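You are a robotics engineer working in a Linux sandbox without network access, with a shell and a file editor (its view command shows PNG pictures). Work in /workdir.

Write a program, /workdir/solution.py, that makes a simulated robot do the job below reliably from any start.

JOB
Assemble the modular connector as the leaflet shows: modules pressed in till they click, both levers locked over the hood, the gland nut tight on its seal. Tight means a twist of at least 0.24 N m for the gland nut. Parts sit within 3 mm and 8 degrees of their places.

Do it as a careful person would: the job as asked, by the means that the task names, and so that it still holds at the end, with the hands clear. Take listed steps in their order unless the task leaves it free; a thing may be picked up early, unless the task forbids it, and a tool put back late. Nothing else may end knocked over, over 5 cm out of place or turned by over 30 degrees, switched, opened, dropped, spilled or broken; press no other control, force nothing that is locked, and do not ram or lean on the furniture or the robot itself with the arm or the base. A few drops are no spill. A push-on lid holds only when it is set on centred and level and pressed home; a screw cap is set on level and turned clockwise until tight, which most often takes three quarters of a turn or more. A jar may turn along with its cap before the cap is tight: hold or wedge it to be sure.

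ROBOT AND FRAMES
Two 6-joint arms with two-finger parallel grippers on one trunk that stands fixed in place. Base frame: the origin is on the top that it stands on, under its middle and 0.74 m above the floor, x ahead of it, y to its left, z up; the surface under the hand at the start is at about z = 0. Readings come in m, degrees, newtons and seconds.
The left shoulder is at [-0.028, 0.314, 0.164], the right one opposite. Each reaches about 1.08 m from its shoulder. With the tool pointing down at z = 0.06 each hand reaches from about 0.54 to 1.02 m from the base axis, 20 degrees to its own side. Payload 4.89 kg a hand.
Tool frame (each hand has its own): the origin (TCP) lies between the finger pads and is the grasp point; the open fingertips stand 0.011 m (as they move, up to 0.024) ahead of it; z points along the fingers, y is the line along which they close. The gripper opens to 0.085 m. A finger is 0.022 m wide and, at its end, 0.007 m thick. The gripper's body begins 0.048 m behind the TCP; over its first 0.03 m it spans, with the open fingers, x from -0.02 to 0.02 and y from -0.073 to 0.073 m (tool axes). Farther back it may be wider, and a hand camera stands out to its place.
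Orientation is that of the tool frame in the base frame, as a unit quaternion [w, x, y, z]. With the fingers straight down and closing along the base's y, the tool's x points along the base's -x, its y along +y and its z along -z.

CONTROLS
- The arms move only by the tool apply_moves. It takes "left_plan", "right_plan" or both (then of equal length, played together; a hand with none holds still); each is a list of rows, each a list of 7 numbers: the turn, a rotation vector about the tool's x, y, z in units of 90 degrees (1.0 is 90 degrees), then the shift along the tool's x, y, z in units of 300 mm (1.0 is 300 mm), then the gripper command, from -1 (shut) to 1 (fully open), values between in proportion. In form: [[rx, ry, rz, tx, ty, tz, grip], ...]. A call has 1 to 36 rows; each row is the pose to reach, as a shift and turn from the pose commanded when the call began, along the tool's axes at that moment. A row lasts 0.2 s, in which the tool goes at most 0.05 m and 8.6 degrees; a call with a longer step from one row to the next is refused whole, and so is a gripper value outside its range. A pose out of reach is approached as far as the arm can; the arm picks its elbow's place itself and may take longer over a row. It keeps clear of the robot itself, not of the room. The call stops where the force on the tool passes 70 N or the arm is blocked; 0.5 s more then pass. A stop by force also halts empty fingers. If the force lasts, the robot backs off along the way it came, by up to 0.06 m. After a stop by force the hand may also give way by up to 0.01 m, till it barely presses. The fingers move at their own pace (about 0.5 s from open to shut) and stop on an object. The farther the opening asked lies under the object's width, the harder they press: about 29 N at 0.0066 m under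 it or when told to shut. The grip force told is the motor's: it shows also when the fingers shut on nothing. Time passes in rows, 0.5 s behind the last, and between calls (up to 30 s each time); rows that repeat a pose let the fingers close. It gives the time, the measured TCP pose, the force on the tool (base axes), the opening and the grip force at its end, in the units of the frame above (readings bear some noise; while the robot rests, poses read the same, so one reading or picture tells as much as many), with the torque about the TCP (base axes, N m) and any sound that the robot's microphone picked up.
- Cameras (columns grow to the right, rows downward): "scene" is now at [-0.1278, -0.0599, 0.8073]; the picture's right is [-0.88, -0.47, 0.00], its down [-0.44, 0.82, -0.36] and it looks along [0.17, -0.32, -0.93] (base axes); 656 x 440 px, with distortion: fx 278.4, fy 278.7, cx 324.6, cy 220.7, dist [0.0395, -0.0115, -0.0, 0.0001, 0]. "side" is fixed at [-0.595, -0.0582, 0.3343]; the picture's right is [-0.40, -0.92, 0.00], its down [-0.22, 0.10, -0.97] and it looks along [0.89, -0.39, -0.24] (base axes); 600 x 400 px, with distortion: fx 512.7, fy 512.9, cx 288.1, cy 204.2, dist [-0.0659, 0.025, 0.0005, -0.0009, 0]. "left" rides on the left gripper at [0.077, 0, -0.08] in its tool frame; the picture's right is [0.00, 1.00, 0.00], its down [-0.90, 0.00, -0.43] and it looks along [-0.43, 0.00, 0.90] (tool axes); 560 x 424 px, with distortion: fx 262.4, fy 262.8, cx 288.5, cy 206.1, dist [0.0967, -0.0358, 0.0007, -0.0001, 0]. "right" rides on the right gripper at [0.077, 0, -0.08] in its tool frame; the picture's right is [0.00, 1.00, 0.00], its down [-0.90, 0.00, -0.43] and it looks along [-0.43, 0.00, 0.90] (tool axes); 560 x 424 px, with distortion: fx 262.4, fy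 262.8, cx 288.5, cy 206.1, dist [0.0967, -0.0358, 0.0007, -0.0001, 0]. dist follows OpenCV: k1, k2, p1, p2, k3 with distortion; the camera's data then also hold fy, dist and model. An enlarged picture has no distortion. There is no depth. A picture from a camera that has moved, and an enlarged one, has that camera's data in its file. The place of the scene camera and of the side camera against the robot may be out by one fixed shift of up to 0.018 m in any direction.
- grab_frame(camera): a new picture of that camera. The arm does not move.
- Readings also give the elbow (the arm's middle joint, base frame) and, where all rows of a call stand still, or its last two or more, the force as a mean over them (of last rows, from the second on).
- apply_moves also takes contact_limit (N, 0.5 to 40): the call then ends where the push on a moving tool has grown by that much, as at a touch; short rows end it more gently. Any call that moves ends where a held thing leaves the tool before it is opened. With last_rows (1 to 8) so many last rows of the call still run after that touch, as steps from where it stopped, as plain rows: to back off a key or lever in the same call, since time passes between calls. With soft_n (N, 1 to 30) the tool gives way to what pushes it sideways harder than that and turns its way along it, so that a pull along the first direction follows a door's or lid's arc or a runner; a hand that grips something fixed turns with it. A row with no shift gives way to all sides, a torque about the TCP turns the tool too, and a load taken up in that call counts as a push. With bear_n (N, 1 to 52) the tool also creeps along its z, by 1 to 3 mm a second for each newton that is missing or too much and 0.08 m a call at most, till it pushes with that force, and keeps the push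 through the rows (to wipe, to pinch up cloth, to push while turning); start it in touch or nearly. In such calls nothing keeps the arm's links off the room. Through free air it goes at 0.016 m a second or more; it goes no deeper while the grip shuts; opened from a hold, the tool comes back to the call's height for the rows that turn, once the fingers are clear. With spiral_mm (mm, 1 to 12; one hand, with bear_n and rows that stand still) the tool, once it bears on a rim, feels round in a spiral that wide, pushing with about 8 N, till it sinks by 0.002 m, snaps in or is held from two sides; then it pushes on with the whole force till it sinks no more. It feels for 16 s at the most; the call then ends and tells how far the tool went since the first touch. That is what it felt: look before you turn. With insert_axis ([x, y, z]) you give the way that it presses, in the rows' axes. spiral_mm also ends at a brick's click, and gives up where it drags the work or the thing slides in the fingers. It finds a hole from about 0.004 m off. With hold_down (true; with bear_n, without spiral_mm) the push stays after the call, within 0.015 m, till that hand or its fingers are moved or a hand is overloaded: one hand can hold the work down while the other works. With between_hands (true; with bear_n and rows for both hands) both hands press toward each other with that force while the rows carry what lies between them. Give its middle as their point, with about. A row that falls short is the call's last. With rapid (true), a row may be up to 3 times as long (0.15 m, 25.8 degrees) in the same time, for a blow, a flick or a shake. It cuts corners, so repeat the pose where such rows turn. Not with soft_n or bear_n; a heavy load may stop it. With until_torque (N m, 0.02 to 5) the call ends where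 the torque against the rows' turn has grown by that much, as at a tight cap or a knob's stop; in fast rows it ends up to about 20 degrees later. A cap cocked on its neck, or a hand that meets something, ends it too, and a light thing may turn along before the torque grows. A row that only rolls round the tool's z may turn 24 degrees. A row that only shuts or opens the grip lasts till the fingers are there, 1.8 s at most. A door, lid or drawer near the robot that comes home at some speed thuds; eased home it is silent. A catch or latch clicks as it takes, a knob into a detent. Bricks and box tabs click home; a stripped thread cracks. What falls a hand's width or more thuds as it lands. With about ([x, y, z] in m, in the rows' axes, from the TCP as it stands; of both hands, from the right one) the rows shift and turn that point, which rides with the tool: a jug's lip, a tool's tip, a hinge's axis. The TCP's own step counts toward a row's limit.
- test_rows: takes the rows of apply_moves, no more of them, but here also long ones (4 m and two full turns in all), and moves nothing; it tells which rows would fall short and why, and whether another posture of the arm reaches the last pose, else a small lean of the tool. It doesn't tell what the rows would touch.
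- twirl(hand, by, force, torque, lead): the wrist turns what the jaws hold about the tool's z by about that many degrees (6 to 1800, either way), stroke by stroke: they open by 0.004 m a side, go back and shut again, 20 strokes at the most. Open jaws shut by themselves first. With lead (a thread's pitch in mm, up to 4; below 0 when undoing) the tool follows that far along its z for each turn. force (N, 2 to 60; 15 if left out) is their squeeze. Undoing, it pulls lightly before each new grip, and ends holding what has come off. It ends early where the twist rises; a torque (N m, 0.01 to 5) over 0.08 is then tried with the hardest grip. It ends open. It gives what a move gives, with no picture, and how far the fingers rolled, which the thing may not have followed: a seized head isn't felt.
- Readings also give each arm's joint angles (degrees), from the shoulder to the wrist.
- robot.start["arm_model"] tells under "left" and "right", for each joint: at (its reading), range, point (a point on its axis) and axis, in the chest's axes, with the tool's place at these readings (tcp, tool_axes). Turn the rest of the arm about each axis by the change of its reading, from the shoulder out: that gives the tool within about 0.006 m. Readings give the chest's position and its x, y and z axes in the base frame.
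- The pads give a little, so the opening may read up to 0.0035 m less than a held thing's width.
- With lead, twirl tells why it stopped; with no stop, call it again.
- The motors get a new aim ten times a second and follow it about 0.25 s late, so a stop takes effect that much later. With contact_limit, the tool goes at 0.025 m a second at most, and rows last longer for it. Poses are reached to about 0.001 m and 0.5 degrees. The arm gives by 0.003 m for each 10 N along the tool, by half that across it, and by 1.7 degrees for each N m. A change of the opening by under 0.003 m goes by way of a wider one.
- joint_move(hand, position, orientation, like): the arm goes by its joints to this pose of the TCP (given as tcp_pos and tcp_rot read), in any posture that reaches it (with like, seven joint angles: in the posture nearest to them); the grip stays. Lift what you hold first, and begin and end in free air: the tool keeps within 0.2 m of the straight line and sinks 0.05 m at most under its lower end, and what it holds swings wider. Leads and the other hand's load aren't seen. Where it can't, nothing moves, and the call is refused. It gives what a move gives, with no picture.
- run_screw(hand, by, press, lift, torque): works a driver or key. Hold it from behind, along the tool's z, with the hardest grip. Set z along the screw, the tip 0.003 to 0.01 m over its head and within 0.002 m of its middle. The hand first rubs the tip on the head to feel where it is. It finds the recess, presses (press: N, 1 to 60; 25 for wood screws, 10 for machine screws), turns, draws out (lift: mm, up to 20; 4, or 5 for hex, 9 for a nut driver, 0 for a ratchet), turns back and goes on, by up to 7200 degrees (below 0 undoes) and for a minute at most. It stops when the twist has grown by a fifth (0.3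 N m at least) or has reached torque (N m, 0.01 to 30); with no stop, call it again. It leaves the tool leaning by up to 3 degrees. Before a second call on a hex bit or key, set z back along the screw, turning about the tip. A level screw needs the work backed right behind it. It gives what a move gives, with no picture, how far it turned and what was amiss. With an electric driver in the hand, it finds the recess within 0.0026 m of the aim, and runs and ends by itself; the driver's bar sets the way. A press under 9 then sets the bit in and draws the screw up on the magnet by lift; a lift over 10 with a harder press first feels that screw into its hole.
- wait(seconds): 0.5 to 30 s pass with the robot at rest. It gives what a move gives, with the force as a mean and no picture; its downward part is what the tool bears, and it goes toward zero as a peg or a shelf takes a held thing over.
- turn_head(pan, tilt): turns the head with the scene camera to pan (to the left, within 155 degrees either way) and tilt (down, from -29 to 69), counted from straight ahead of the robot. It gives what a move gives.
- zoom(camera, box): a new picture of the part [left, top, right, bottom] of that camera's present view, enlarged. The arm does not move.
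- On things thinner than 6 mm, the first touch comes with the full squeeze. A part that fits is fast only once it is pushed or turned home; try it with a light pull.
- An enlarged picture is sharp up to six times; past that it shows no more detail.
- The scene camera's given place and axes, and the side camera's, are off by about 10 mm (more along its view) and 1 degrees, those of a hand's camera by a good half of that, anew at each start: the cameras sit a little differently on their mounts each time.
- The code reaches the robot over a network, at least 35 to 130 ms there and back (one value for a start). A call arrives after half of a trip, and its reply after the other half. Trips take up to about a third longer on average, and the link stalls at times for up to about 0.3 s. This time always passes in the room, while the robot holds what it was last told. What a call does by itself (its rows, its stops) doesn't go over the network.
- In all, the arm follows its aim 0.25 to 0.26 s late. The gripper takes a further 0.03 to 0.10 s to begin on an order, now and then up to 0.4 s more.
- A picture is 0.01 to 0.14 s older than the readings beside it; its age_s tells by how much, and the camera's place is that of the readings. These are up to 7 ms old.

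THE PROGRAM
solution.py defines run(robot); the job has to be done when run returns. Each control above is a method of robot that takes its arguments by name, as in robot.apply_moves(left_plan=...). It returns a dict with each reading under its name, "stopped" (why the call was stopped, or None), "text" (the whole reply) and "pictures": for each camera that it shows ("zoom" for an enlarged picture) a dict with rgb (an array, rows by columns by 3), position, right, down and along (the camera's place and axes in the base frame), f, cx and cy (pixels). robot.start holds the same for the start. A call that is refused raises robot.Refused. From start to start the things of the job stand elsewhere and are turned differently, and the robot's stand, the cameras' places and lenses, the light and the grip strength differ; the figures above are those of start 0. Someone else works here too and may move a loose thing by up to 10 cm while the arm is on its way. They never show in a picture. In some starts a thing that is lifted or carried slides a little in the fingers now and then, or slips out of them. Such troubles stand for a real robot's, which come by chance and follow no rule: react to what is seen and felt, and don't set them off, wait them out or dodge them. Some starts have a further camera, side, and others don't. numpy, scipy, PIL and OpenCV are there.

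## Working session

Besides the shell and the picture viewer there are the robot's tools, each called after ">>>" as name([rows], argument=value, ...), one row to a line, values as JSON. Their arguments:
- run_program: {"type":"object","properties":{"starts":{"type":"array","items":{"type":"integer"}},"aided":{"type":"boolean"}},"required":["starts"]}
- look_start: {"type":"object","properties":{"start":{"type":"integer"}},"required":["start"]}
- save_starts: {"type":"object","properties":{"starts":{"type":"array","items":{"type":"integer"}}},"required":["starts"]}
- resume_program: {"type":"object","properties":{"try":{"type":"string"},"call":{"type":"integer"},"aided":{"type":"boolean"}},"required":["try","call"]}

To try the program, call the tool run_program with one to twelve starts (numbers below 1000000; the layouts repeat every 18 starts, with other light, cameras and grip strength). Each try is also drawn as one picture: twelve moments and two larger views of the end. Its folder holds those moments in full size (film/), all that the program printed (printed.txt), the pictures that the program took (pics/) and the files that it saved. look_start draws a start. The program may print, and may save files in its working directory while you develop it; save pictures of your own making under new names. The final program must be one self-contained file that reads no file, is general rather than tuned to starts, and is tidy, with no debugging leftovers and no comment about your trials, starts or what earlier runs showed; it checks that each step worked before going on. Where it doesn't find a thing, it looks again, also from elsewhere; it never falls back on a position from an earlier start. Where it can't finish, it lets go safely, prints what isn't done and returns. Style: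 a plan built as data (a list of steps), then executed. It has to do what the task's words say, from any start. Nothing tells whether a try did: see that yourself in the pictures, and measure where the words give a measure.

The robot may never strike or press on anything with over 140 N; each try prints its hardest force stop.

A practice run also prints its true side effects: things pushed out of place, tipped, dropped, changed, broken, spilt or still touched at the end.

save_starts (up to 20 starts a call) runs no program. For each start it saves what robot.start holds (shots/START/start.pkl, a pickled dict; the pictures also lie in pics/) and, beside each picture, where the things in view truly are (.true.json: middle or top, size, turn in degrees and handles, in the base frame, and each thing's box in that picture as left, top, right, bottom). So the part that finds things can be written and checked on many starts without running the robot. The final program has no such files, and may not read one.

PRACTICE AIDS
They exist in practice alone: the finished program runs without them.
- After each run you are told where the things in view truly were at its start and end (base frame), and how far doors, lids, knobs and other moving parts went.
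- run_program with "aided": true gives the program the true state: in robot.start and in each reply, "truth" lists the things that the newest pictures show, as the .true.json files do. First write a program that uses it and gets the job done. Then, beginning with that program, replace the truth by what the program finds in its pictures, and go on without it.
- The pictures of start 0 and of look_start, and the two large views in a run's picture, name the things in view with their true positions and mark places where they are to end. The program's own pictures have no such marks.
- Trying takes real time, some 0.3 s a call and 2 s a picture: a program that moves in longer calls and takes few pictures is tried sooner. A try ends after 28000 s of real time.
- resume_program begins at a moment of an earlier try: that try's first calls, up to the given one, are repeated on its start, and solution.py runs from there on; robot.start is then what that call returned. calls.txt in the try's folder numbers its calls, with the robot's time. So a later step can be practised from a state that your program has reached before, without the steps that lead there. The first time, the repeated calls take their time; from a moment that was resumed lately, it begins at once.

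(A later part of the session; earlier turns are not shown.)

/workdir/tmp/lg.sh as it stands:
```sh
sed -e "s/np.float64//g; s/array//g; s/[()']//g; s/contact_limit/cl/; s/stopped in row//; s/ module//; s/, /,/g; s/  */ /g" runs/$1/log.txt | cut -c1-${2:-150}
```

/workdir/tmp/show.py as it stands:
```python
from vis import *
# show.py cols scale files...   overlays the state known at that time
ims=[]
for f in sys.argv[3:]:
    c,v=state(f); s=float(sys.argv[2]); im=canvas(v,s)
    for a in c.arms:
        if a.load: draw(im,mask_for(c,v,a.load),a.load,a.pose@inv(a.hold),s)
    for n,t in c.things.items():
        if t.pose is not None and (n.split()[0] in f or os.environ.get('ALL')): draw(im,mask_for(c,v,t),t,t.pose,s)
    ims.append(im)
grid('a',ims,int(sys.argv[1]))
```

```bash
cd /workdir; cat src/70_steps.py src/90_run.py
```

```text
# ---------------------------------------------------------------- the steps of the job

TIGHT = 0.38     # N m on the nut: the 0.24 that is asked for, and a margin for the sensor's noise
NUT_HOME = 0.103     # the height at which it then stands
SLOT_WALL = Grip(90, 0.003, 0.042)


def go_over(cell, tools, opening, landmark, onward=shift()):
    """Have a hand above one of these poses, given in the housing's frame, with room to move onward from it.

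    Returns the arm and that pose.
    """
    arm, poses = cell.working_arm, cell.housing.pose @ tools
    distances, angles = gap(arm.pose, poses)
    if distances.min() < 0.03:
        return arm, poses[angles.argmin()]
    options = []
    for arm in cell.arms:
        room = np.min([arm.room_for(goals, opening, cell.assembly) for goals in (poses, onward @ poses)], 0)
        options += [(cost, arm, tool) for cost, tool in zip((crowding(room) + arm.effort(poses))[room > 0],
                                                            tools[room > 0])]
    for _, arm, tool in sorted(options, key=lambda option: option[0]):
        if approachable(arm, cell.housing.pose @ tool):
            arm.opening = OPEN
            arm.travel(way_in(cell.housing.pose @ tool)[0])
            confirm(cell, glance(cell, arm, landmark.centre), landmark)
            return arm, cell.housing.pose @ tool
    raise Setback("the connector cannot be reached")


def workable(cell, pose, leeway):
    """Whether the hands could get at the seats and the levers with that much to spare, were the housing at a pose."""
    parts = [thing for thing in cell.things.values() if thing.shape.grips]
    works = [(way_in(part.seats @ shift(x=part.aside) @ HALF_TURNS @ part.shape.grips[0].hold()), 0.05)
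             for part in parts if len(part.seats) == 1]
    works += [(np.array([stroke[::3] for _, stroke in lever_strokes(side)]), 0) for side in (0, 1)]
    arms = [arm for arm in cell.arms if norm((arm.chain.base - pose[:3, 3])[:2]) > 0.33]
    return all(any(arm.room_along(pose @ ways, width, parts + [cell.housing]).max() > leeway for arm in arms)
               for ways, width in works)


def make_room(cell, _=None):
    """If the housing stands too cramped, slide it by as little as will do, holding the wall between its last slots."""
    housing = cell.housing
    if len(cell.assembly) > 3 or workable(cell, housing.pose, 0.002):
        return
    plate = carry(housing.pose, np.array([(x, y, 5) for x in range(-95, 96, 10) for y in range(-60, 61, 10)]) * MM)
    slides = [shift(*offset) for offset in sorted(places_around(0 * X, 0.11, 0.01), key=norm)
              if clearance(cell.solids(cell.assembly) + cell.feet, plate + offset) > 0]
    slide = next((slide for leeway in (0.02, 0.009) for slide in slides
                  if workable(cell, slide @ housing.pose, leeway)), None)
    if slide is None:
        if workable(cell, housing.pose, 0):
            return
        raise Setback("there is no room to work on the housing")
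    holds = np.array([shift(x=0.018) @ SLOT_WALL.hold(lean) @ flip for lean in (-20, 0, 20) for flip in HALF_TURNS])
    arm, tool = go_over(cell, holds, 0.011, housing, onward=slide)
    arm.set_opening(0.011)
    arm.glide(*way_in(tool)[3:], contact_limit=6)
    if gap(arm.pose, tool)[0] > 0.003:
        raise arm.held_up("the fingers did not go into the housing's slots")
    arm.set_opening(0)
    arm.glide(slide @ arm.aim, pace=0.002, contact_limit=40)
    arm.hover = arm.pose @ inv(tool) @ arm.hover
    arm.glide(arm.pose)
    arm.release(0.008)
    arm.rise()
    survey(cell)
    if not workable(cell, housing.pose, 0):
        raise Setback("the housing still stands too cramped")


def prepare(cell, name):
    part = cell.things[name]
    if part.fitted is None:
        if part.pose is None or tilt_of(part.pose) > 30 or not direct_takes(cell, part, part.pose):
            bring_in_reach(cell, part)


def put_in_place(cell, part, base, force=0):
    """Fetch a part, lower it into its seat on the base, push it down and let go."""
    arm, seat = fetch(cell, part, base)
    tool = seat @ arm.hold
    above = shift(z=part.rim + 0.002) @ tool
    arm.glide(shift(z=0.012) @ above)
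    if not arm.glide(above, contact_limit=5):
        arm.trim(above)
    arm.bear(5, 6 + round(part.rim / 0.003))
    if (arm.pose - tool)[2, 3] > part.slack:
        arm.bear(8, 3, spiral_mm=3)
    if not -0.006 < (arm.pose - tool)[2, 3] < part.slack:
        raise Setback(f"the {part.name} did not go into its place")
    if force:
        arm.bear(force, 10)
    arm.release()
    part.fitted = inv(cell.housing.pose) @ seat
    cell.note(part, seat, MEASURED)
    return arm


def not_fitted(part, trouble):
    part.fitted = None
    return Setback(f"the {part.name} {trouble}")


def check_seated(cell, arm, part, base):
    """Rise, and see that the part sits where it belongs on its base."""
    arm.rise()
    view = glance(cell, arm, base.centre)
    confirm(cell, view, base)
    pose = fit([mask_for(cell, view, part)], part, part.pose, ON_TABLE / 10, 0.003)
    if edge_score(view, part, pose) < 0.45 or gap(pose, part.pose)[0] > 0.002:
        raise not_fitted(part, "does not sit in its place")


def push_home(cell, part, base, forces):
    """Push on a part's top with shut fingers, harder if need be, and check by its height that it is home."""
    on_top = Grip(part.shape.grips[0].yaw, 0, part.shape.corners[:, 2].max())
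    pushes = part.fitted @ shift(x=part.aside) @ part.shape.twins @ on_top.hold()
    arm, tool = go_over(cell, pushes, 0, base)
    arm.glide(shift(z=0.025) @ tool)
    arm.set_opening(0)
    arm.glide(shift(z=0.001) @ tool, contact_limit=8)
    for force in forces:
        arm.bear(force, 8)
        if (proud := (arm.pose - tool)[2, 3]) < 0.001:
            break
    arm.rise()
    if abs(proud) > 0.002:
        raise not_fitted(part, "is not home")


def fit_module(cell, name):
    part = cell.things[name]
    if part.fitted is None:
        put_in_place(cell, part, cell.housing, force=25)
    push_home(cell, part, cell.housing, forces=(25, 45))


def fit_hood(cell, name):
    part = cell.things[name]
    if part.fitted is None:
        check_seated(cell, put_in_place(cell, part, cell.housing), part, cell.housing)


def lever_strokes(side):
    """Rows of tool poses, in the housing's frame, in which shut fingers lift a lever's handle along its arc.

    The track, in mm, is that of the fingertips' inner edge. The tool leans outward so as to wedge
    under the handle, and may roll to one side to keep the arm clear.
    """
    track = [(84, 90), (84, 65), (84, 40), (82, 17), (78, 17), (75.5, 17.5)]
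    for angle in np.arange(4, 51, 3):
        overlap, bearing = 9 - 0.1 * angle, np.radians(2.5 + angle)
        track.append((30.9 + 46 * np.cos(bearing) - 0.26 * overlap, 23.2 + 46 * np.sin(bearing) - 0.97 * overlap))
    x, z = np.array(track + [(56, 56), (53, 56)]).T * MM
    lean = np.minimum(7.5 * np.arange(len(x)), 15)
    for roll, flip in itertools.product(range(-30, 31, 10), HALF_TURNS):
        edge = HALF_TURNS[side] @ shift(x, 0, z + 0.1 * MM * abs(roll)) @ turn(Y, lean) @ turn(X, roll)
        yield roll, edge @ shift(0.011, 0, fingertip(0)) @ DOWN @ flip


def lock_lever(cell, side):
    options = []
    for arm, (roll, stroke) in itertools.product(cell.arms, lever_strokes(side)):
        room = arm.room_along(cell.housing.pose @ stroke, 0, cell.assembly)
        if room > 0:
            options.append((crowding(room) + abs(roll) / 30 + arm.effort(cell.housing.pose @ stroke[2]), arm, stroke))
    for _, arm, stroke in sorted(options, key=lambda option: option[0]):
        if arm.can_travel(cell.housing.pose @ stroke[0]):
            break
    else:
        for part in loose_parts_near(cell, carry(cell.housing.pose @ HALF_TURNS[side], 0.1 * X[None])[0], 0.04):
            locate(cell, part)
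            move(cell, part)
        raise Setback("a lever cannot be reached")
    arm.opening = OPEN
    arm.travel(cell.housing.pose @ stroke[0])
    confirm(cell, glance(cell, arm, cell.housing.centre), cell.housing)
    stroke = cell.housing.pose @ stroke
    arm.set_opening(0)
    arm.glide(stroke[2])
    if arm.glide(stroke[3], contact_limit=6):
        raise arm.held_up("the fingers met something beside the lever")
    stopped = arm.play(stroke[4:15], contact_limit=20) or arm.play(stroke[15:], contact_limit=7)
    left = gap(arm.pose, stroke[-1])[0]
    arm.glide(stroke[1], stroke[0])
    if not stopped or not 0.002 < left < 0.008:
        raise Setback("the lever did not stop in its locked place")


def fit_seal(cell, name):
    part, hood = cell.things[name], cell.things["hood"]
    if part.fitted is None:
        check_seated(cell, put_in_place(cell, part, hood), part, hood)


def free_turn(cell, arm, tool, sign):
    """How far the open hand can turn one way about its axis."""
    angles = np.arange(0, 340, 10)
    stances = arm.chain.stance(tool @ turn(Z, sign * angles))
    stances[:, 5] = np.unwrap(stances[:, 5], period=360)
    blocked = np.flatnonzero(arm.room(stances, 0.046, cell.assembly) < 0.008)
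    return angles[max(blocked[0] - 1, 0)] if len(blocked) else angles[-1]


def fit_nut(cell, name):
    """Set the nut on its thread and turn it, stroke by stroke, until the wrist feels the twist asked for."""
    part, hood = cell.things[name], cell.things["hood"]
    if part.fitted is None:
        put_in_place(cell, part, hood)
    arm, tool = go_over(cell, part.fitted @ NUT.twins @ NUT.grips[0].hold(depth=0.0095), 0.046, hood)
    back, forth = -free_turn(cell, arm, tool, -1), free_turn(cell, arm, tool, 1)
    angle, turned, twist = 0, 0, 0
    while twist < TIGHT and turned < 2000 and forth - back > 60:
        begin = angle - (angle - back) // 60 * 60
        arm.set_opening(0.046)
        arm.glide(tool @ turn(Z, angle))
        arm.play(tool @ turn(Z, angle + (begin - angle) * eased((angle - begin) / 8)))
        arm.trim(tool)
        arm.set_opening(0)
        if not 0.026 < arm.width < 0.036:
            break
        stopped = arm.play(arm.aim @ turn(Z, np.arange(0, forth - begin, 6)), bear_n=5, until_torque=0.25)
        angle = begin + (yaw_of(inv(tool @ turn(Z, begin)) @ arm.aim) + 10) % 360 - 10
        while stopped and twist < TIGHT and angle < forth:
            arm.play(arm.aim @ turn(Z, [2, 4, 4, 4, 4]))
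            angle, twist = angle + 4, arm.reading("moment")[2]
        turned += angle - begin
    arm.set_opening(0.046)
    if twist < TIGHT:
        raise not_fitted(part, "did not become tight")
    part.fitted = shift(z=NUT_HOME) @ turn(Z, yaw_of(part.fitted) - angle)
    push_home(cell, part, hood, forces=(5,))


def withdraw(cell, _=None):
    for arm in cell.arms:
        if arm.load is None and arm.opening < arm.width - 0.004:
            arm.release()
        arm.rise()
        higher = shift(z=np.array([0.02, 0.04, 0.06])) @ arm.aim
        if arm.pose[2, 3] < 0.2 and arm.room_along(higher, arm.width) > 0:
            arm.glide(higher[-1])


def empty_hands(cell, _=None):
    for arm in cell.arms:
        if part := arm.load:
            grip = min(part.shape.grips, key=lambda grip: abs(grip.width - arm.width))
            take = moving_take(cell, part, [Take(0, arm, grip, shift(), arm.hold, grip.width + 0.02, 0)])
            if not take:
                raise Setback(f"there is no place to leave the {part.name}")
            set_down(cell, part, take)


def stand_clear(cell, _=None):
    for arm in cell.arms:
        arm.park()


# ---------------------------------------------------------------- the plan and its execution

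class Cell:
    """The robot and what is known about its surroundings."""

    def __init__(self, robot):
        self.robot, self.readings = robot, dict(robot.start)
        self.things = things_of_the_job()
        self.housing = self.things["housing"]
        self.arms = [Arm(self, "left"), Arm(self, "right")]
        self.camera = Camera("scene", self.readings["pictures"]["scene"])
        self.feet = [MAST[0]] + [solid(ring(76, 0, 200)).at(shift(*arm.chain.base[:2])) for arm in self.arms]
        self.table = solid(ring(48, -1000, 1000))

    def call(self, control, **arguments):
        reply = getattr(self.robot, control)(**arguments)
        self.readings.update(reply)
        return reply

    def note(self, thing, pose, doubt):
        """Record a thing's pose; the pieces of the connector move as one."""
        thing.pose, thing.doubt = pose, doubt
        if doubt < GUESSED:
            thing.whereabouts = thing.centre
        if thing in self.assembly:
            self.housing.pose = pose if thing is self.housing else pose @ inv(thing.fitted)
            for part in self.assembly[1:]:
                part.pose = self.housing.pose @ part.fitted

    @property
    def missing(self):
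        return [thing for thing in self.things.values()
                if thing.pose is None and thing.fitted is None and all(arm.load is not thing for arm in self.arms)]

    @property
    def assembly(self):
        return [self.housing] + [thing for thing in self.things.values() if thing.fitted is not None]

    @property
    def working_arm(self):
        return min(self.arms, key=lambda arm: gap(arm.pose, self.housing.pose)[0])

    def solids(self, ignore=()):
        return [body for thing in self.things.values() if thing.pose is not None and thing not in ignore
                for body in thing.solids()]


MODULES = ["grey module", "orange module", "green module", "blue module"]

# Each step: what it achieves, the action that achieves it, and the action's argument.
PLAN = [
    ("all things found", survey, None),
    ("room to work on the housing", make_room, None),
    *[(f"{name} upright and within reach", prepare, name) for name in MODULES + ["hood", "seal", "nut"]],
    *[(f"{name} clicked into its slot", fit_module, name) for name in MODULES],
    ("hood on the housing", fit_hood, "hood"),
    ("first lever locked", lock_lever, 0),
    ("second lever locked", lock_lever, 1),
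    ("seal in the gland", fit_seal, "seal"),
    ("gland nut tight", fit_nut, "nut"),
    ("hands clear", stand_clear, None),
]
RECOVERY = [withdraw, empty_hands, survey, make_room]
SAFE_STOP = [withdraw, empty_hands, stand_clear]
ATTEMPTS = 10


def carry_out(cell, step):
    """Do one step, with a fresh look at everything after each setback. Returns whether it was achieved."""
    outcome, action, argument = step
    for attempt in range(ATTEMPTS):
        try:
            for remedy in RECOVERY if attempt else ():
                remedy(cell)
            if not (attempt and action in RECOVERY):
                action(cell, argument)
            print("done:", outcome)
            return True
        except (Setback, cell.robot.Refused) as trouble:
            print("setback:", trouble)
    return False


def run(robot):
    cell = Cell(robot)
    left = list(itertools.dropwhile(lambda step: carry_out(cell, step), PLAN))
    for action in SAFE_STOP if left else ():
        try:
            action(cell)
        except (Setback, robot.Refused) as trouble:
            print("setback:", trouble)
    for outcome, _, _ in left:
        print("NOT DONE:", outcome)
```

```bash
cd /workdir; cat runs/033_start211/printed.txt | tail -30; bash tmp/lg.sh 033_start211 | grep "housing" ; grep -h "= lock_lever" runs/033*/log.txt runs/032*/log.txt runs/026*/log.txt| tr -d '\n'
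```

```text
done: hands clear
hood is no longer in its place; lever did not stop in its locked place; lever did not stop in its locked place; real 819 cpu 51 MB 341; done: room to work on the housing
 confirm 154 housing [-0.4 -0.1] 0.99 at [215.1 270.6 27.0] tilt 0 yaw -146
 confirm 175 housing [0.0 0.3] 0.96 at [215.1 271.0 27.0] tilt 0 yaw -147
 confirm 197 housing [0.7 -0.1] 1.00 at [215.8 270.9 27.0] tilt 0 yaw -146
 confirm 219 housing [-0.2 0.2] 0.85 at [215.6 271.0 27.0] tilt 0 yaw -146
 confirm 256 housing [-0.6 0.4] 0.96 at [213.6 269.5 27.0] tilt 0 yaw -146
 confirm 263 housing [-0.0 0.3] 0.85 at [213.5 269.8 27.0] tilt 0 yaw -146
done: hood on the housing
 confirm 265 housing [-1.0 -0.4] 0.78 at [212.6 269.4 27.0] tilt 0 yaw -146
 confirm 284 housing [-0.9 0.6] 0.84 at [213.0 269.6 27.0] tilt 0 yaw -146
 confirm 303 housing [-1.0 0.5] 0.83 at [213.2 269.7 27.0] tilt 0 yaw -146
 confirm 311 housing [2.3 0.8] 1.00 at [215.5 270.6 27.0] tilt 0 yaw -146
  = lock_lever [5.2 0.1]  = lock_lever [4.9 17.8]  = lock_lever [6.1 0.1]  = lock_lever [4.9 0.4]  = lock_lever [6.1 20.0]  = lock_lever [5.1 0.2]  = lock_lever [5.2 -0.2]  = lock_lever [4.7 0.0]  = lock_lever [5.9 0.2]  = lock_lever [4.8 -0.0]  = lock_lever [5.5 -0.0]  = lock_lever [5.0 -0.2]  = lock_lever [4.5 0.1]  = lock_lever [4.9 0.1]  = lock_lever [3.5 0.2]  = lock_lever [6.5 -0.1]  = lock_lever [5.6 0.2]  = lock_lever [5.2 0.4]  = lock_lever [5.1 -0.2]  = lock_lever [4.1 0.2]  = lock_lever [4.0 0.2]  = lock_lever [4.7 0.3]  = lock_lever [2.5 0.2]  = lock_lever [5.0 0.3]  = lock_lever [4.8 0.1]  = lock_lever [4.9 0.0]  = lock_lever [5.0 0.0]  = lock_lever [4.5 0.4]  = lock_lever [6.0 -0.1]  = lock_lever [5.5 0.2]  = lock_lever [4.7 0.1]  = lock_lever [4.9 7.6]  = lock_lever [5.3 25.7]  = lock_lever [5.2 23.1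]  = lock_lever [5.3 20.2]  = lock_lever [5.2 0.5]  = lock_lever [5.3 19.0]  = lock_lever [4.9 0.6]  = lock_lever [4.9 0.3]  = lock_lever [6.3 -0.1]  = lock_lever [6.0 -0.5]  = lock_lever [5.2 0.2]  = lock_lever [5.2 -0.2]  = lock_lever [5.3 0.4]  = lock_lever [6.3 0.2]  = lock_lever [4.8 17.9]  = lock_lever [5.4 0.1]  = lock_lever [5.1 0.4]  = lock_lever [4.4 20.2]  = lock_lever [4.6 0.7]  = lock_lever [5.3 0.4]  = lock_lever [5.1 0.1]  = lock_lever [4.7 0.3]  = lock_lever [4.7 0.1]  = lock_lever [5.3 0.2]  = lock_lever [4.6 0.5]  = lock_lever [5.4 0.0]  = lock_lever [5.0 0.2]
```

```bash
cd /workdir; ls runs/033_start211/*lock*; ALL=1 python3 tmp/show.py 2 1 /workdir/runs/033_start211/*lock*.png; cat src/55_finding.py
```

```text
runs/033_start211/265_lock_le_.pkl
runs/033_start211/265_lock_le_.png
runs/033_start211/284_lock_le_.pkl
runs/033_start211/284_lock_le_.png
runs/033_start211/303_lock_le_.pkl
runs/033_start211/303_lock_le_.png
runs/033_start211/311_lock_le_.pkl
runs/033_start211/311_lock_le_.png


# ---------------------------------------------------------------- finding things

MEASURED, SIGHTED, GUESSED = 0.001, 0.004, 0.012     # degrees of doubt about a pose


def calibrate_scene_camera(cell, view):
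    """Find how the head's camera really sits from the round feet of the mast and the arms."""
    bases = [shift(*arm.chain.base[:2]) for arm in cell.arms]
    feet = Thing("feet", Shape(
        solids=[solid(ring(48, 0, 78))] + [solid(ring(75.7, 0, 1, sides=36)).at(base) for base in bases],
        clutter=[MAST[1], POLE] + [solid(ring(66, 20, 200)).at(base) for base in bases]), "grey")
    guesses = [fit([view], feet, pose, NEAR_TABLE, 0.02) for pose in shift(*places_around(0 * X, 0.045, 0.02).T)]
    first_pose = max(guesses, key=lambda pose: edge_score(view, feet, pose))
    fit([view], feet, shift(), np.zeros(6), first_poses=[first_pose])
    view.camera.calibrated = edge_score(view, feet, shift()) > 0.6
    view.camera.error *= view.camera.calibrated


def calibrate_hand_camera(cell, arm):
    """Find how a hand's camera really sits, and with it the housing's pose, from several sides."""
    housing, tried, views, first_poses = cell.housing, [], [], []
    for off_centre, slant in ((0, 25), (0.08, 25), (-0.08, 25), (0, 3), (0, 45), (0.05, 3), (-0.05, 45), (0, 25)):
        view = len(views) < 5 and look_at(cell, arm, housing.centre, 0.13, ignore=[housing], earlier=tried,
                                          slant=slant, off_centre=off_centre)
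        if view:
            tried.append(mask_for(cell, view, housing))
            score, pose = likeliest([view], housing, poses_near(housing, 0.03), NEAR_TABLE, count=2)
            if score > 0.65:
                views.append(view)
                first_poses.append(pose)
    if len(views) >= 3:
        pose = fit(views, housing, housing.pose, ON_TABLE, 0.003, first_poses=first_poses)
        arm.camera.calibrated = min(edge_score(view, housing, pose) for view in views) > 0.5
    if not arm.camera.calibrated:
        arm.camera.error = np.zeros(6)
        raise Setback(f"the {arm.name} camera's views of the housing do not agree")
    cell.note(housing, pose, MEASURED)


def find_table(cell, view):
    """Widen the known table top by what the view shows of it."""
    places = places_around(0 * X, 1.15, 0.006)
    bare, in_sight = mask_for(cell, view, cell.housing).share(
        carry(inv(view.pose), places[:, None] + ring(8, 0, sides=6)), "table")
    outline = np.vstack([places[bare * in_sight > 0.95], cell.table.corners * (X + Y)])
    outline = outline[ConvexHull(outline[:, :2]).vertices]
    cell.table = solid(outline - Z, outline + Z)


def table_places(cell, step, margin=0.0):
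    return np.vstack([places[cell.table.distance(places) < -margin]
                      for places in np.array_split(places_around(0 * X, 1.15, step), 50)])


def perches(cell, thing, places):
    """The places on top of whatever stands at these places on the table."""
    layers = [places[:0]]
    for body in cell.solids([thing]):
        roofs = body.planes[body.planes[:, 2] > 0.01]
        under = places[norm(places - body.corners.mean(0)) < norm(np.ptp(body.corners, axis=0))]
        tops = under + (-(under @ roofs[:, :3].T + roofs[:, 3]) / roofs[:, 2]).min(1, keepdims=True) * Z
        layers.append(tops[(body.distance(tops) < 0.1 * MM) & (tops[:, 2] < 0.13)])
    return np.vstack(layers)


def possible_poses(cell, view, thing, places, raised=(False, True), leaning=(False,)):
    """Rough poses for a thing at these places: on the table, or raised on other things or in its seat."""
    spots = np.vstack([perches(cell, thing, places) if up else places for up in raised])
    if thing.shape.grips:
        spots = spots[clearance(cell.feet, spots[:, None] + 0.01 * Z) > 0.3 * thing.shape.radius - 0.002]
        spots = spots[clearance(cell.solids([thing]), spots[:, None] + 0.003 * Z) > -0.006]
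    poses = [resting_poses(view, thing, spots, lean) for lean in leaning]
    if any(raised) and cell.housing.pose is not None and (norm(places - cell.housing.pose[:3, 3]) < 0.02).any():
        poses += [shift(z=height) @ cell.housing.pose @ thing.seats for height in np.arange(0, thing.rim, 0.003)]
    return np.concatenate(poses)


def sight_things(cell, view):
    """Search a view for the things that are missing: clear finds first, then faint ones near their whereabouts."""
    for least, raised in itertools.product((0.72, 0.55), (False, True)):
        for thing in [thing for thing in cell.missing if thing.shape.grips or not raised]:
            places = table_places(cell, thing.shape.step)
            if least < 0.72 and thing.whereabouts is not None:
                places = places[norm((places - thing.whereabouts)[:, :2]) < 0.3]
            poses = possible_poses(cell, mask_for(cell, view, thing), thing, places, [raised])
            score, pose = likeliest([view], thing, poses)
            if score > (least if thing.colour == "grey" and thing.shape.grips else 0.45):
                sure = score > 0.72 and view.camera.calibrated and not raised
                cell.note(thing, pose, SIGHTED if sure else GUESSED)


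def look_elsewhere(cell, places, odds):
    """Send a hand's camera to where the missing things most likely are; the odds for that place go down."""
    known = [thing.centre for thing in cell.things.values() if thing.pose is not None]
    hints = [(thing.whereabouts, 0.1) for thing in cell.missing if thing.whereabouts is not None]
    hint, scatter = [*hints, (np.mean(known, 0), 0.2)][0]
    nearness, surroundings = np.exp(-norm((places - hint)[:, :2]) / scatter), KDTree(places).query(places, 45)[1]
    for _ in range(12):
        middle = places[((nearness * odds)[surroundings].sum(1) * odds ** 0.1).argmax()]
        odds[norm(places - middle) < 0.06] *= 0.3
        for arm in sorted(cell.arms, key=lambda arm: abs(norm(arm.chain.base - middle) - 0.55)):
            if view := look_at(cell, arm, middle + 0.01 * Z, 0.15):
                return view
    return None


def look_closer(cell):
    """Settle what the first sight has left in doubt."""
    for arm in sorted(cell.arms, key=lambda arm: norm(arm.chain.base - cell.housing.centre)):
        if not arm.camera.calibrated:
            calibrate_hand_camera(cell, arm)
    for part in cell.things.values():
        if part.shape.grips and part.pose is not None and part.fitted is None and part.doubt == GUESSED:
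            inspect(cell, part)
            if part.pose is not None:
                part.fitted = seat_taken(cell, part)


def seat_taken(cell, part):
    """The seat into which the part has sunk, if it has."""
    poses = inv(cell.housing.pose) @ part.pose @ part.shape.twins
    offset = min(inv(part.seats[0]) @ poses, key=lambda offset: norm(rotvec(offset)))
    yaw = yaw_of(offset) if len(part.seats) > 1 else 0
    if norm(offset[:2, 3]) < 0.003 and offset[2, 3] < part.slack and gap(offset, turn(Z, yaw))[1] < 8:
        return part.seats[0] @ turn(Z, yaw)
    return None


def survey(cell, _=None):
    """Find everything afresh: with the head's camera, then with the hands' where that one cannot see."""
    for arm in cell.arms:
        if cell.things["leaflet"].pose is None and arm.pose[2, 3] < 0.33:
            arm.glide(shift(z=0.34 - arm.pose[2, 3]) @ arm.aim)
    for arm in sorted(cell.arms, key=lambda arm: arm.stance[0]):
        arm.park()
    view = scene_view(cell)
    if not cell.camera.calibrated:
        calibrate_scene_camera(cell, view)
    for thing in cell.things.values():
        thing.pose = None
    find_table(cell, view)
    places = table_places(cell, 0.02, margin=-0.1)
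    odds = np.where(cell.table.distance(places) < 0, 1, 0.2 * ~view.shows(carry(inv(view.pose), places)))
    odds *= clearance(cell.feet, places[:, None]) > 0.005
    for _ in range(14):
        sight_things(cell, view)
        if cell.things["leaflet"].pose is None:
            break
        bare, in_sight = mask_for(cell, view, cell.housing).share(
            carry(inv(view.pose), places[:, None] + ring(20, 0, sides=12)), "table", anywhere=True)
        odds *= np.maximum((1 - bare * in_sight) ** 2 * (1 - 0.6 * in_sight), 0.01)
        odds *= clearance(cell.things["leaflet"].solids(), places[:, None]) > 0
        if cell.housing.pose is not None:
            look_closer(cell)
        if not cell.missing:
            return
        if not (view := look_elsewhere(cell, places, odds)):
            break
        find_table(cell, view)
    raise Setback("not found: " + ", ".join(thing.name for thing in cell.missing))


def measure(cell, views, part):
    """The quality and pose of the best fit of a part near its known place: resting, or else leaning."""
    places = places_around(part.centre, 0.03, part.shape.step)
    score, pose = likeliest(views, part, possible_poses(cell, views[0], part, places))
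    if len(views) > 1:
        poses = np.concatenate([possible_poses(cell, views[-1], part, places, leaning=(False, True)), part.pose[None]])
        free_score, free_pose = likeliest(views, part, poses, ANYHOW)
        if free_score > score + 0.05:
            return free_score, free_pose
    return score, pose


def contacts_shown(views, part):
    """How well contacts show on a module's top and on its foot; NaN for an end that is not in sight."""
    scores = np.full(2, np.nan)
    for (k, pose), view in itertools.product(enumerate([part.pose, part.pose @ END_FOR_END]), views):
        top = inv(view.pose) @ pose @ shift(z=0.042)
        if unit(inv(top)[:3, 3])[2] > 0.4 and view.shows(carry(top, ring(6, 0))).mean() > 0.6:
            pose = fit([view], part.close_up, pose, ANYHOW / 100, 0.0015)
            scores[k] = np.fmax(scores[k], edge_score(view, part.close_up, pose, marks_only=True))
    return scores


def inspect(cell, part):
    """Measure a part's pose from close by; its pose becomes None if it is not there."""
    takers = [take.arm for take in direct_takes(cell, part, part.pose)[:1]]
    arms = sorted(cell.arms, key=lambda arm: (arm not in takers, arm is not cell.working_arm))
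    views, score, ends = [], 0, None
    for sign in (1, -1, 1, -1):
        lying = abs(part.pose[2, 2]) < 0.7
        side = sign * part.pose[:3, 2] * lying
        view = next(filter(None, (look_at(cell, arm, part.centre, part.shape.radius + 0.03, ignore=[part],
                                          earlier=views, slant=45 if lying else 25, side=side) for arm in arms)), None)
        if view is None:
            break
        views.append(mask_for(cell, view, part))
        score, pose = measure(cell, views, part)
        if score < 0.35:
            break
        part.pose = pose @ END_FOR_END if part.shape is MODULE and pose[:3, 2] @ part.pose[:3, 2] < -0.5 else pose
        ends = contacts_shown(views, part) if part.shape is MODULE else np.array([1, 0])
        stands = score > 0.8 and tilt_of(pose) < 1 and pose[2, 3] < 0.003
        if (score > 0.72 if len(views) > 1 else stands) and not np.isnan(ends).all():
            break
    if score < 0.55 or np.isnan(ends).all():
        part.pose = None
    else:
        cell.note(part, part.pose @ END_FOR_END if np.nan_to_num(ends, nan=0.45).argmax() else part.pose, MEASURED)


def glance(cell, arm, middle):
    """A last look before the hand goes down. What is no longer in its place goes missing."""
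    view = hand_view(cell, arm, middle, 0.12)
    for thing in cell.things.values():
        if thing.pose is not None and thing.fitted is None:
            bare, in_sight = core_share(mask_for(cell, view, thing), thing, thing.pose, "table")
            if bare > 0.5 and in_sight > 0.4:
                if not (arm.load and thing.shape.grips):
                    raise Setback(f"the {thing.name} is no longer in its place")
                thing.pose = None
    return view


def confirm(cell, view, thing):
    """Bring the pose of the thing under the hand up to date."""
    pose = fit([mask_for(cell, view, thing)], thing.close_up, thing.pose, ON_TABLE / 10, 0.004)
    before, after = edge_score(view, thing, thing.pose), edge_score(view, thing, pose)
    if max(before, after) < 0.45:
        raise Setback(f"the {thing.name} is not where it should be")
    if after > before - 0.05:
        cell.note(thing, pose, MEASURED)


def check_load(cell, arm):
    """Measure how the held part has slid or swung between the fingers; False if it cannot be made out."""
    part, expected = arm.load.close_up, arm.pose @ inv(arm.hold)
    view = hand_view(cell, arm, carry(expected, part.shape.centre[None])[0], part.shape.radius + 0.015)
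    pads = arm.pose @ shift(z=fingertip(arm.width) - 0.006)

    def slipped(lean, x, drop):
        return shift(z=-drop) @ pads @ shift(x) @ turn(Y, lean) @ inv(pads) @ expected

    drops = np.arange(0, 0.6 * part.shape.radius + 0.002, 0.004)
    slides = itertools.product((0, -4, 4, -15, 15), (0, -0.004, 0.004), drops)
    swings = np.array([*itertools.product(np.r_[-72:-19:4, 20:73:4], np.arange(-8, 9, 2) * MM, np.r_[-0.004, drops])])
    swings = swings[np.argsort(-rough_scores(outline_score, [view], part, slipped(*swings.T), 0.003))[:10]]
    fits = []
    for lean, x, drop in [*slides, *swings]:
        pose = fit([view], part, slipped(lean, x, drop), IN_FINGERS * [1, 1, 1, 1, bool(lean), 1], 0.002, pads)
        oddness = min(5 * gap(pose, expected)[0], 0.06) + 0.08 * bool(lean) + 0.05 * (abs(lean) > 15)
        fits.append((edge_score(view, part, pose) - oddness, pose))
        if fits[-1][0] > 0.85:
            break
    score, pose = max(fits, key=lambda found: found[0])
    if score > 0.45:
        arm.hold = inv(pose) @ arm.pose
    return score > 0.45
```

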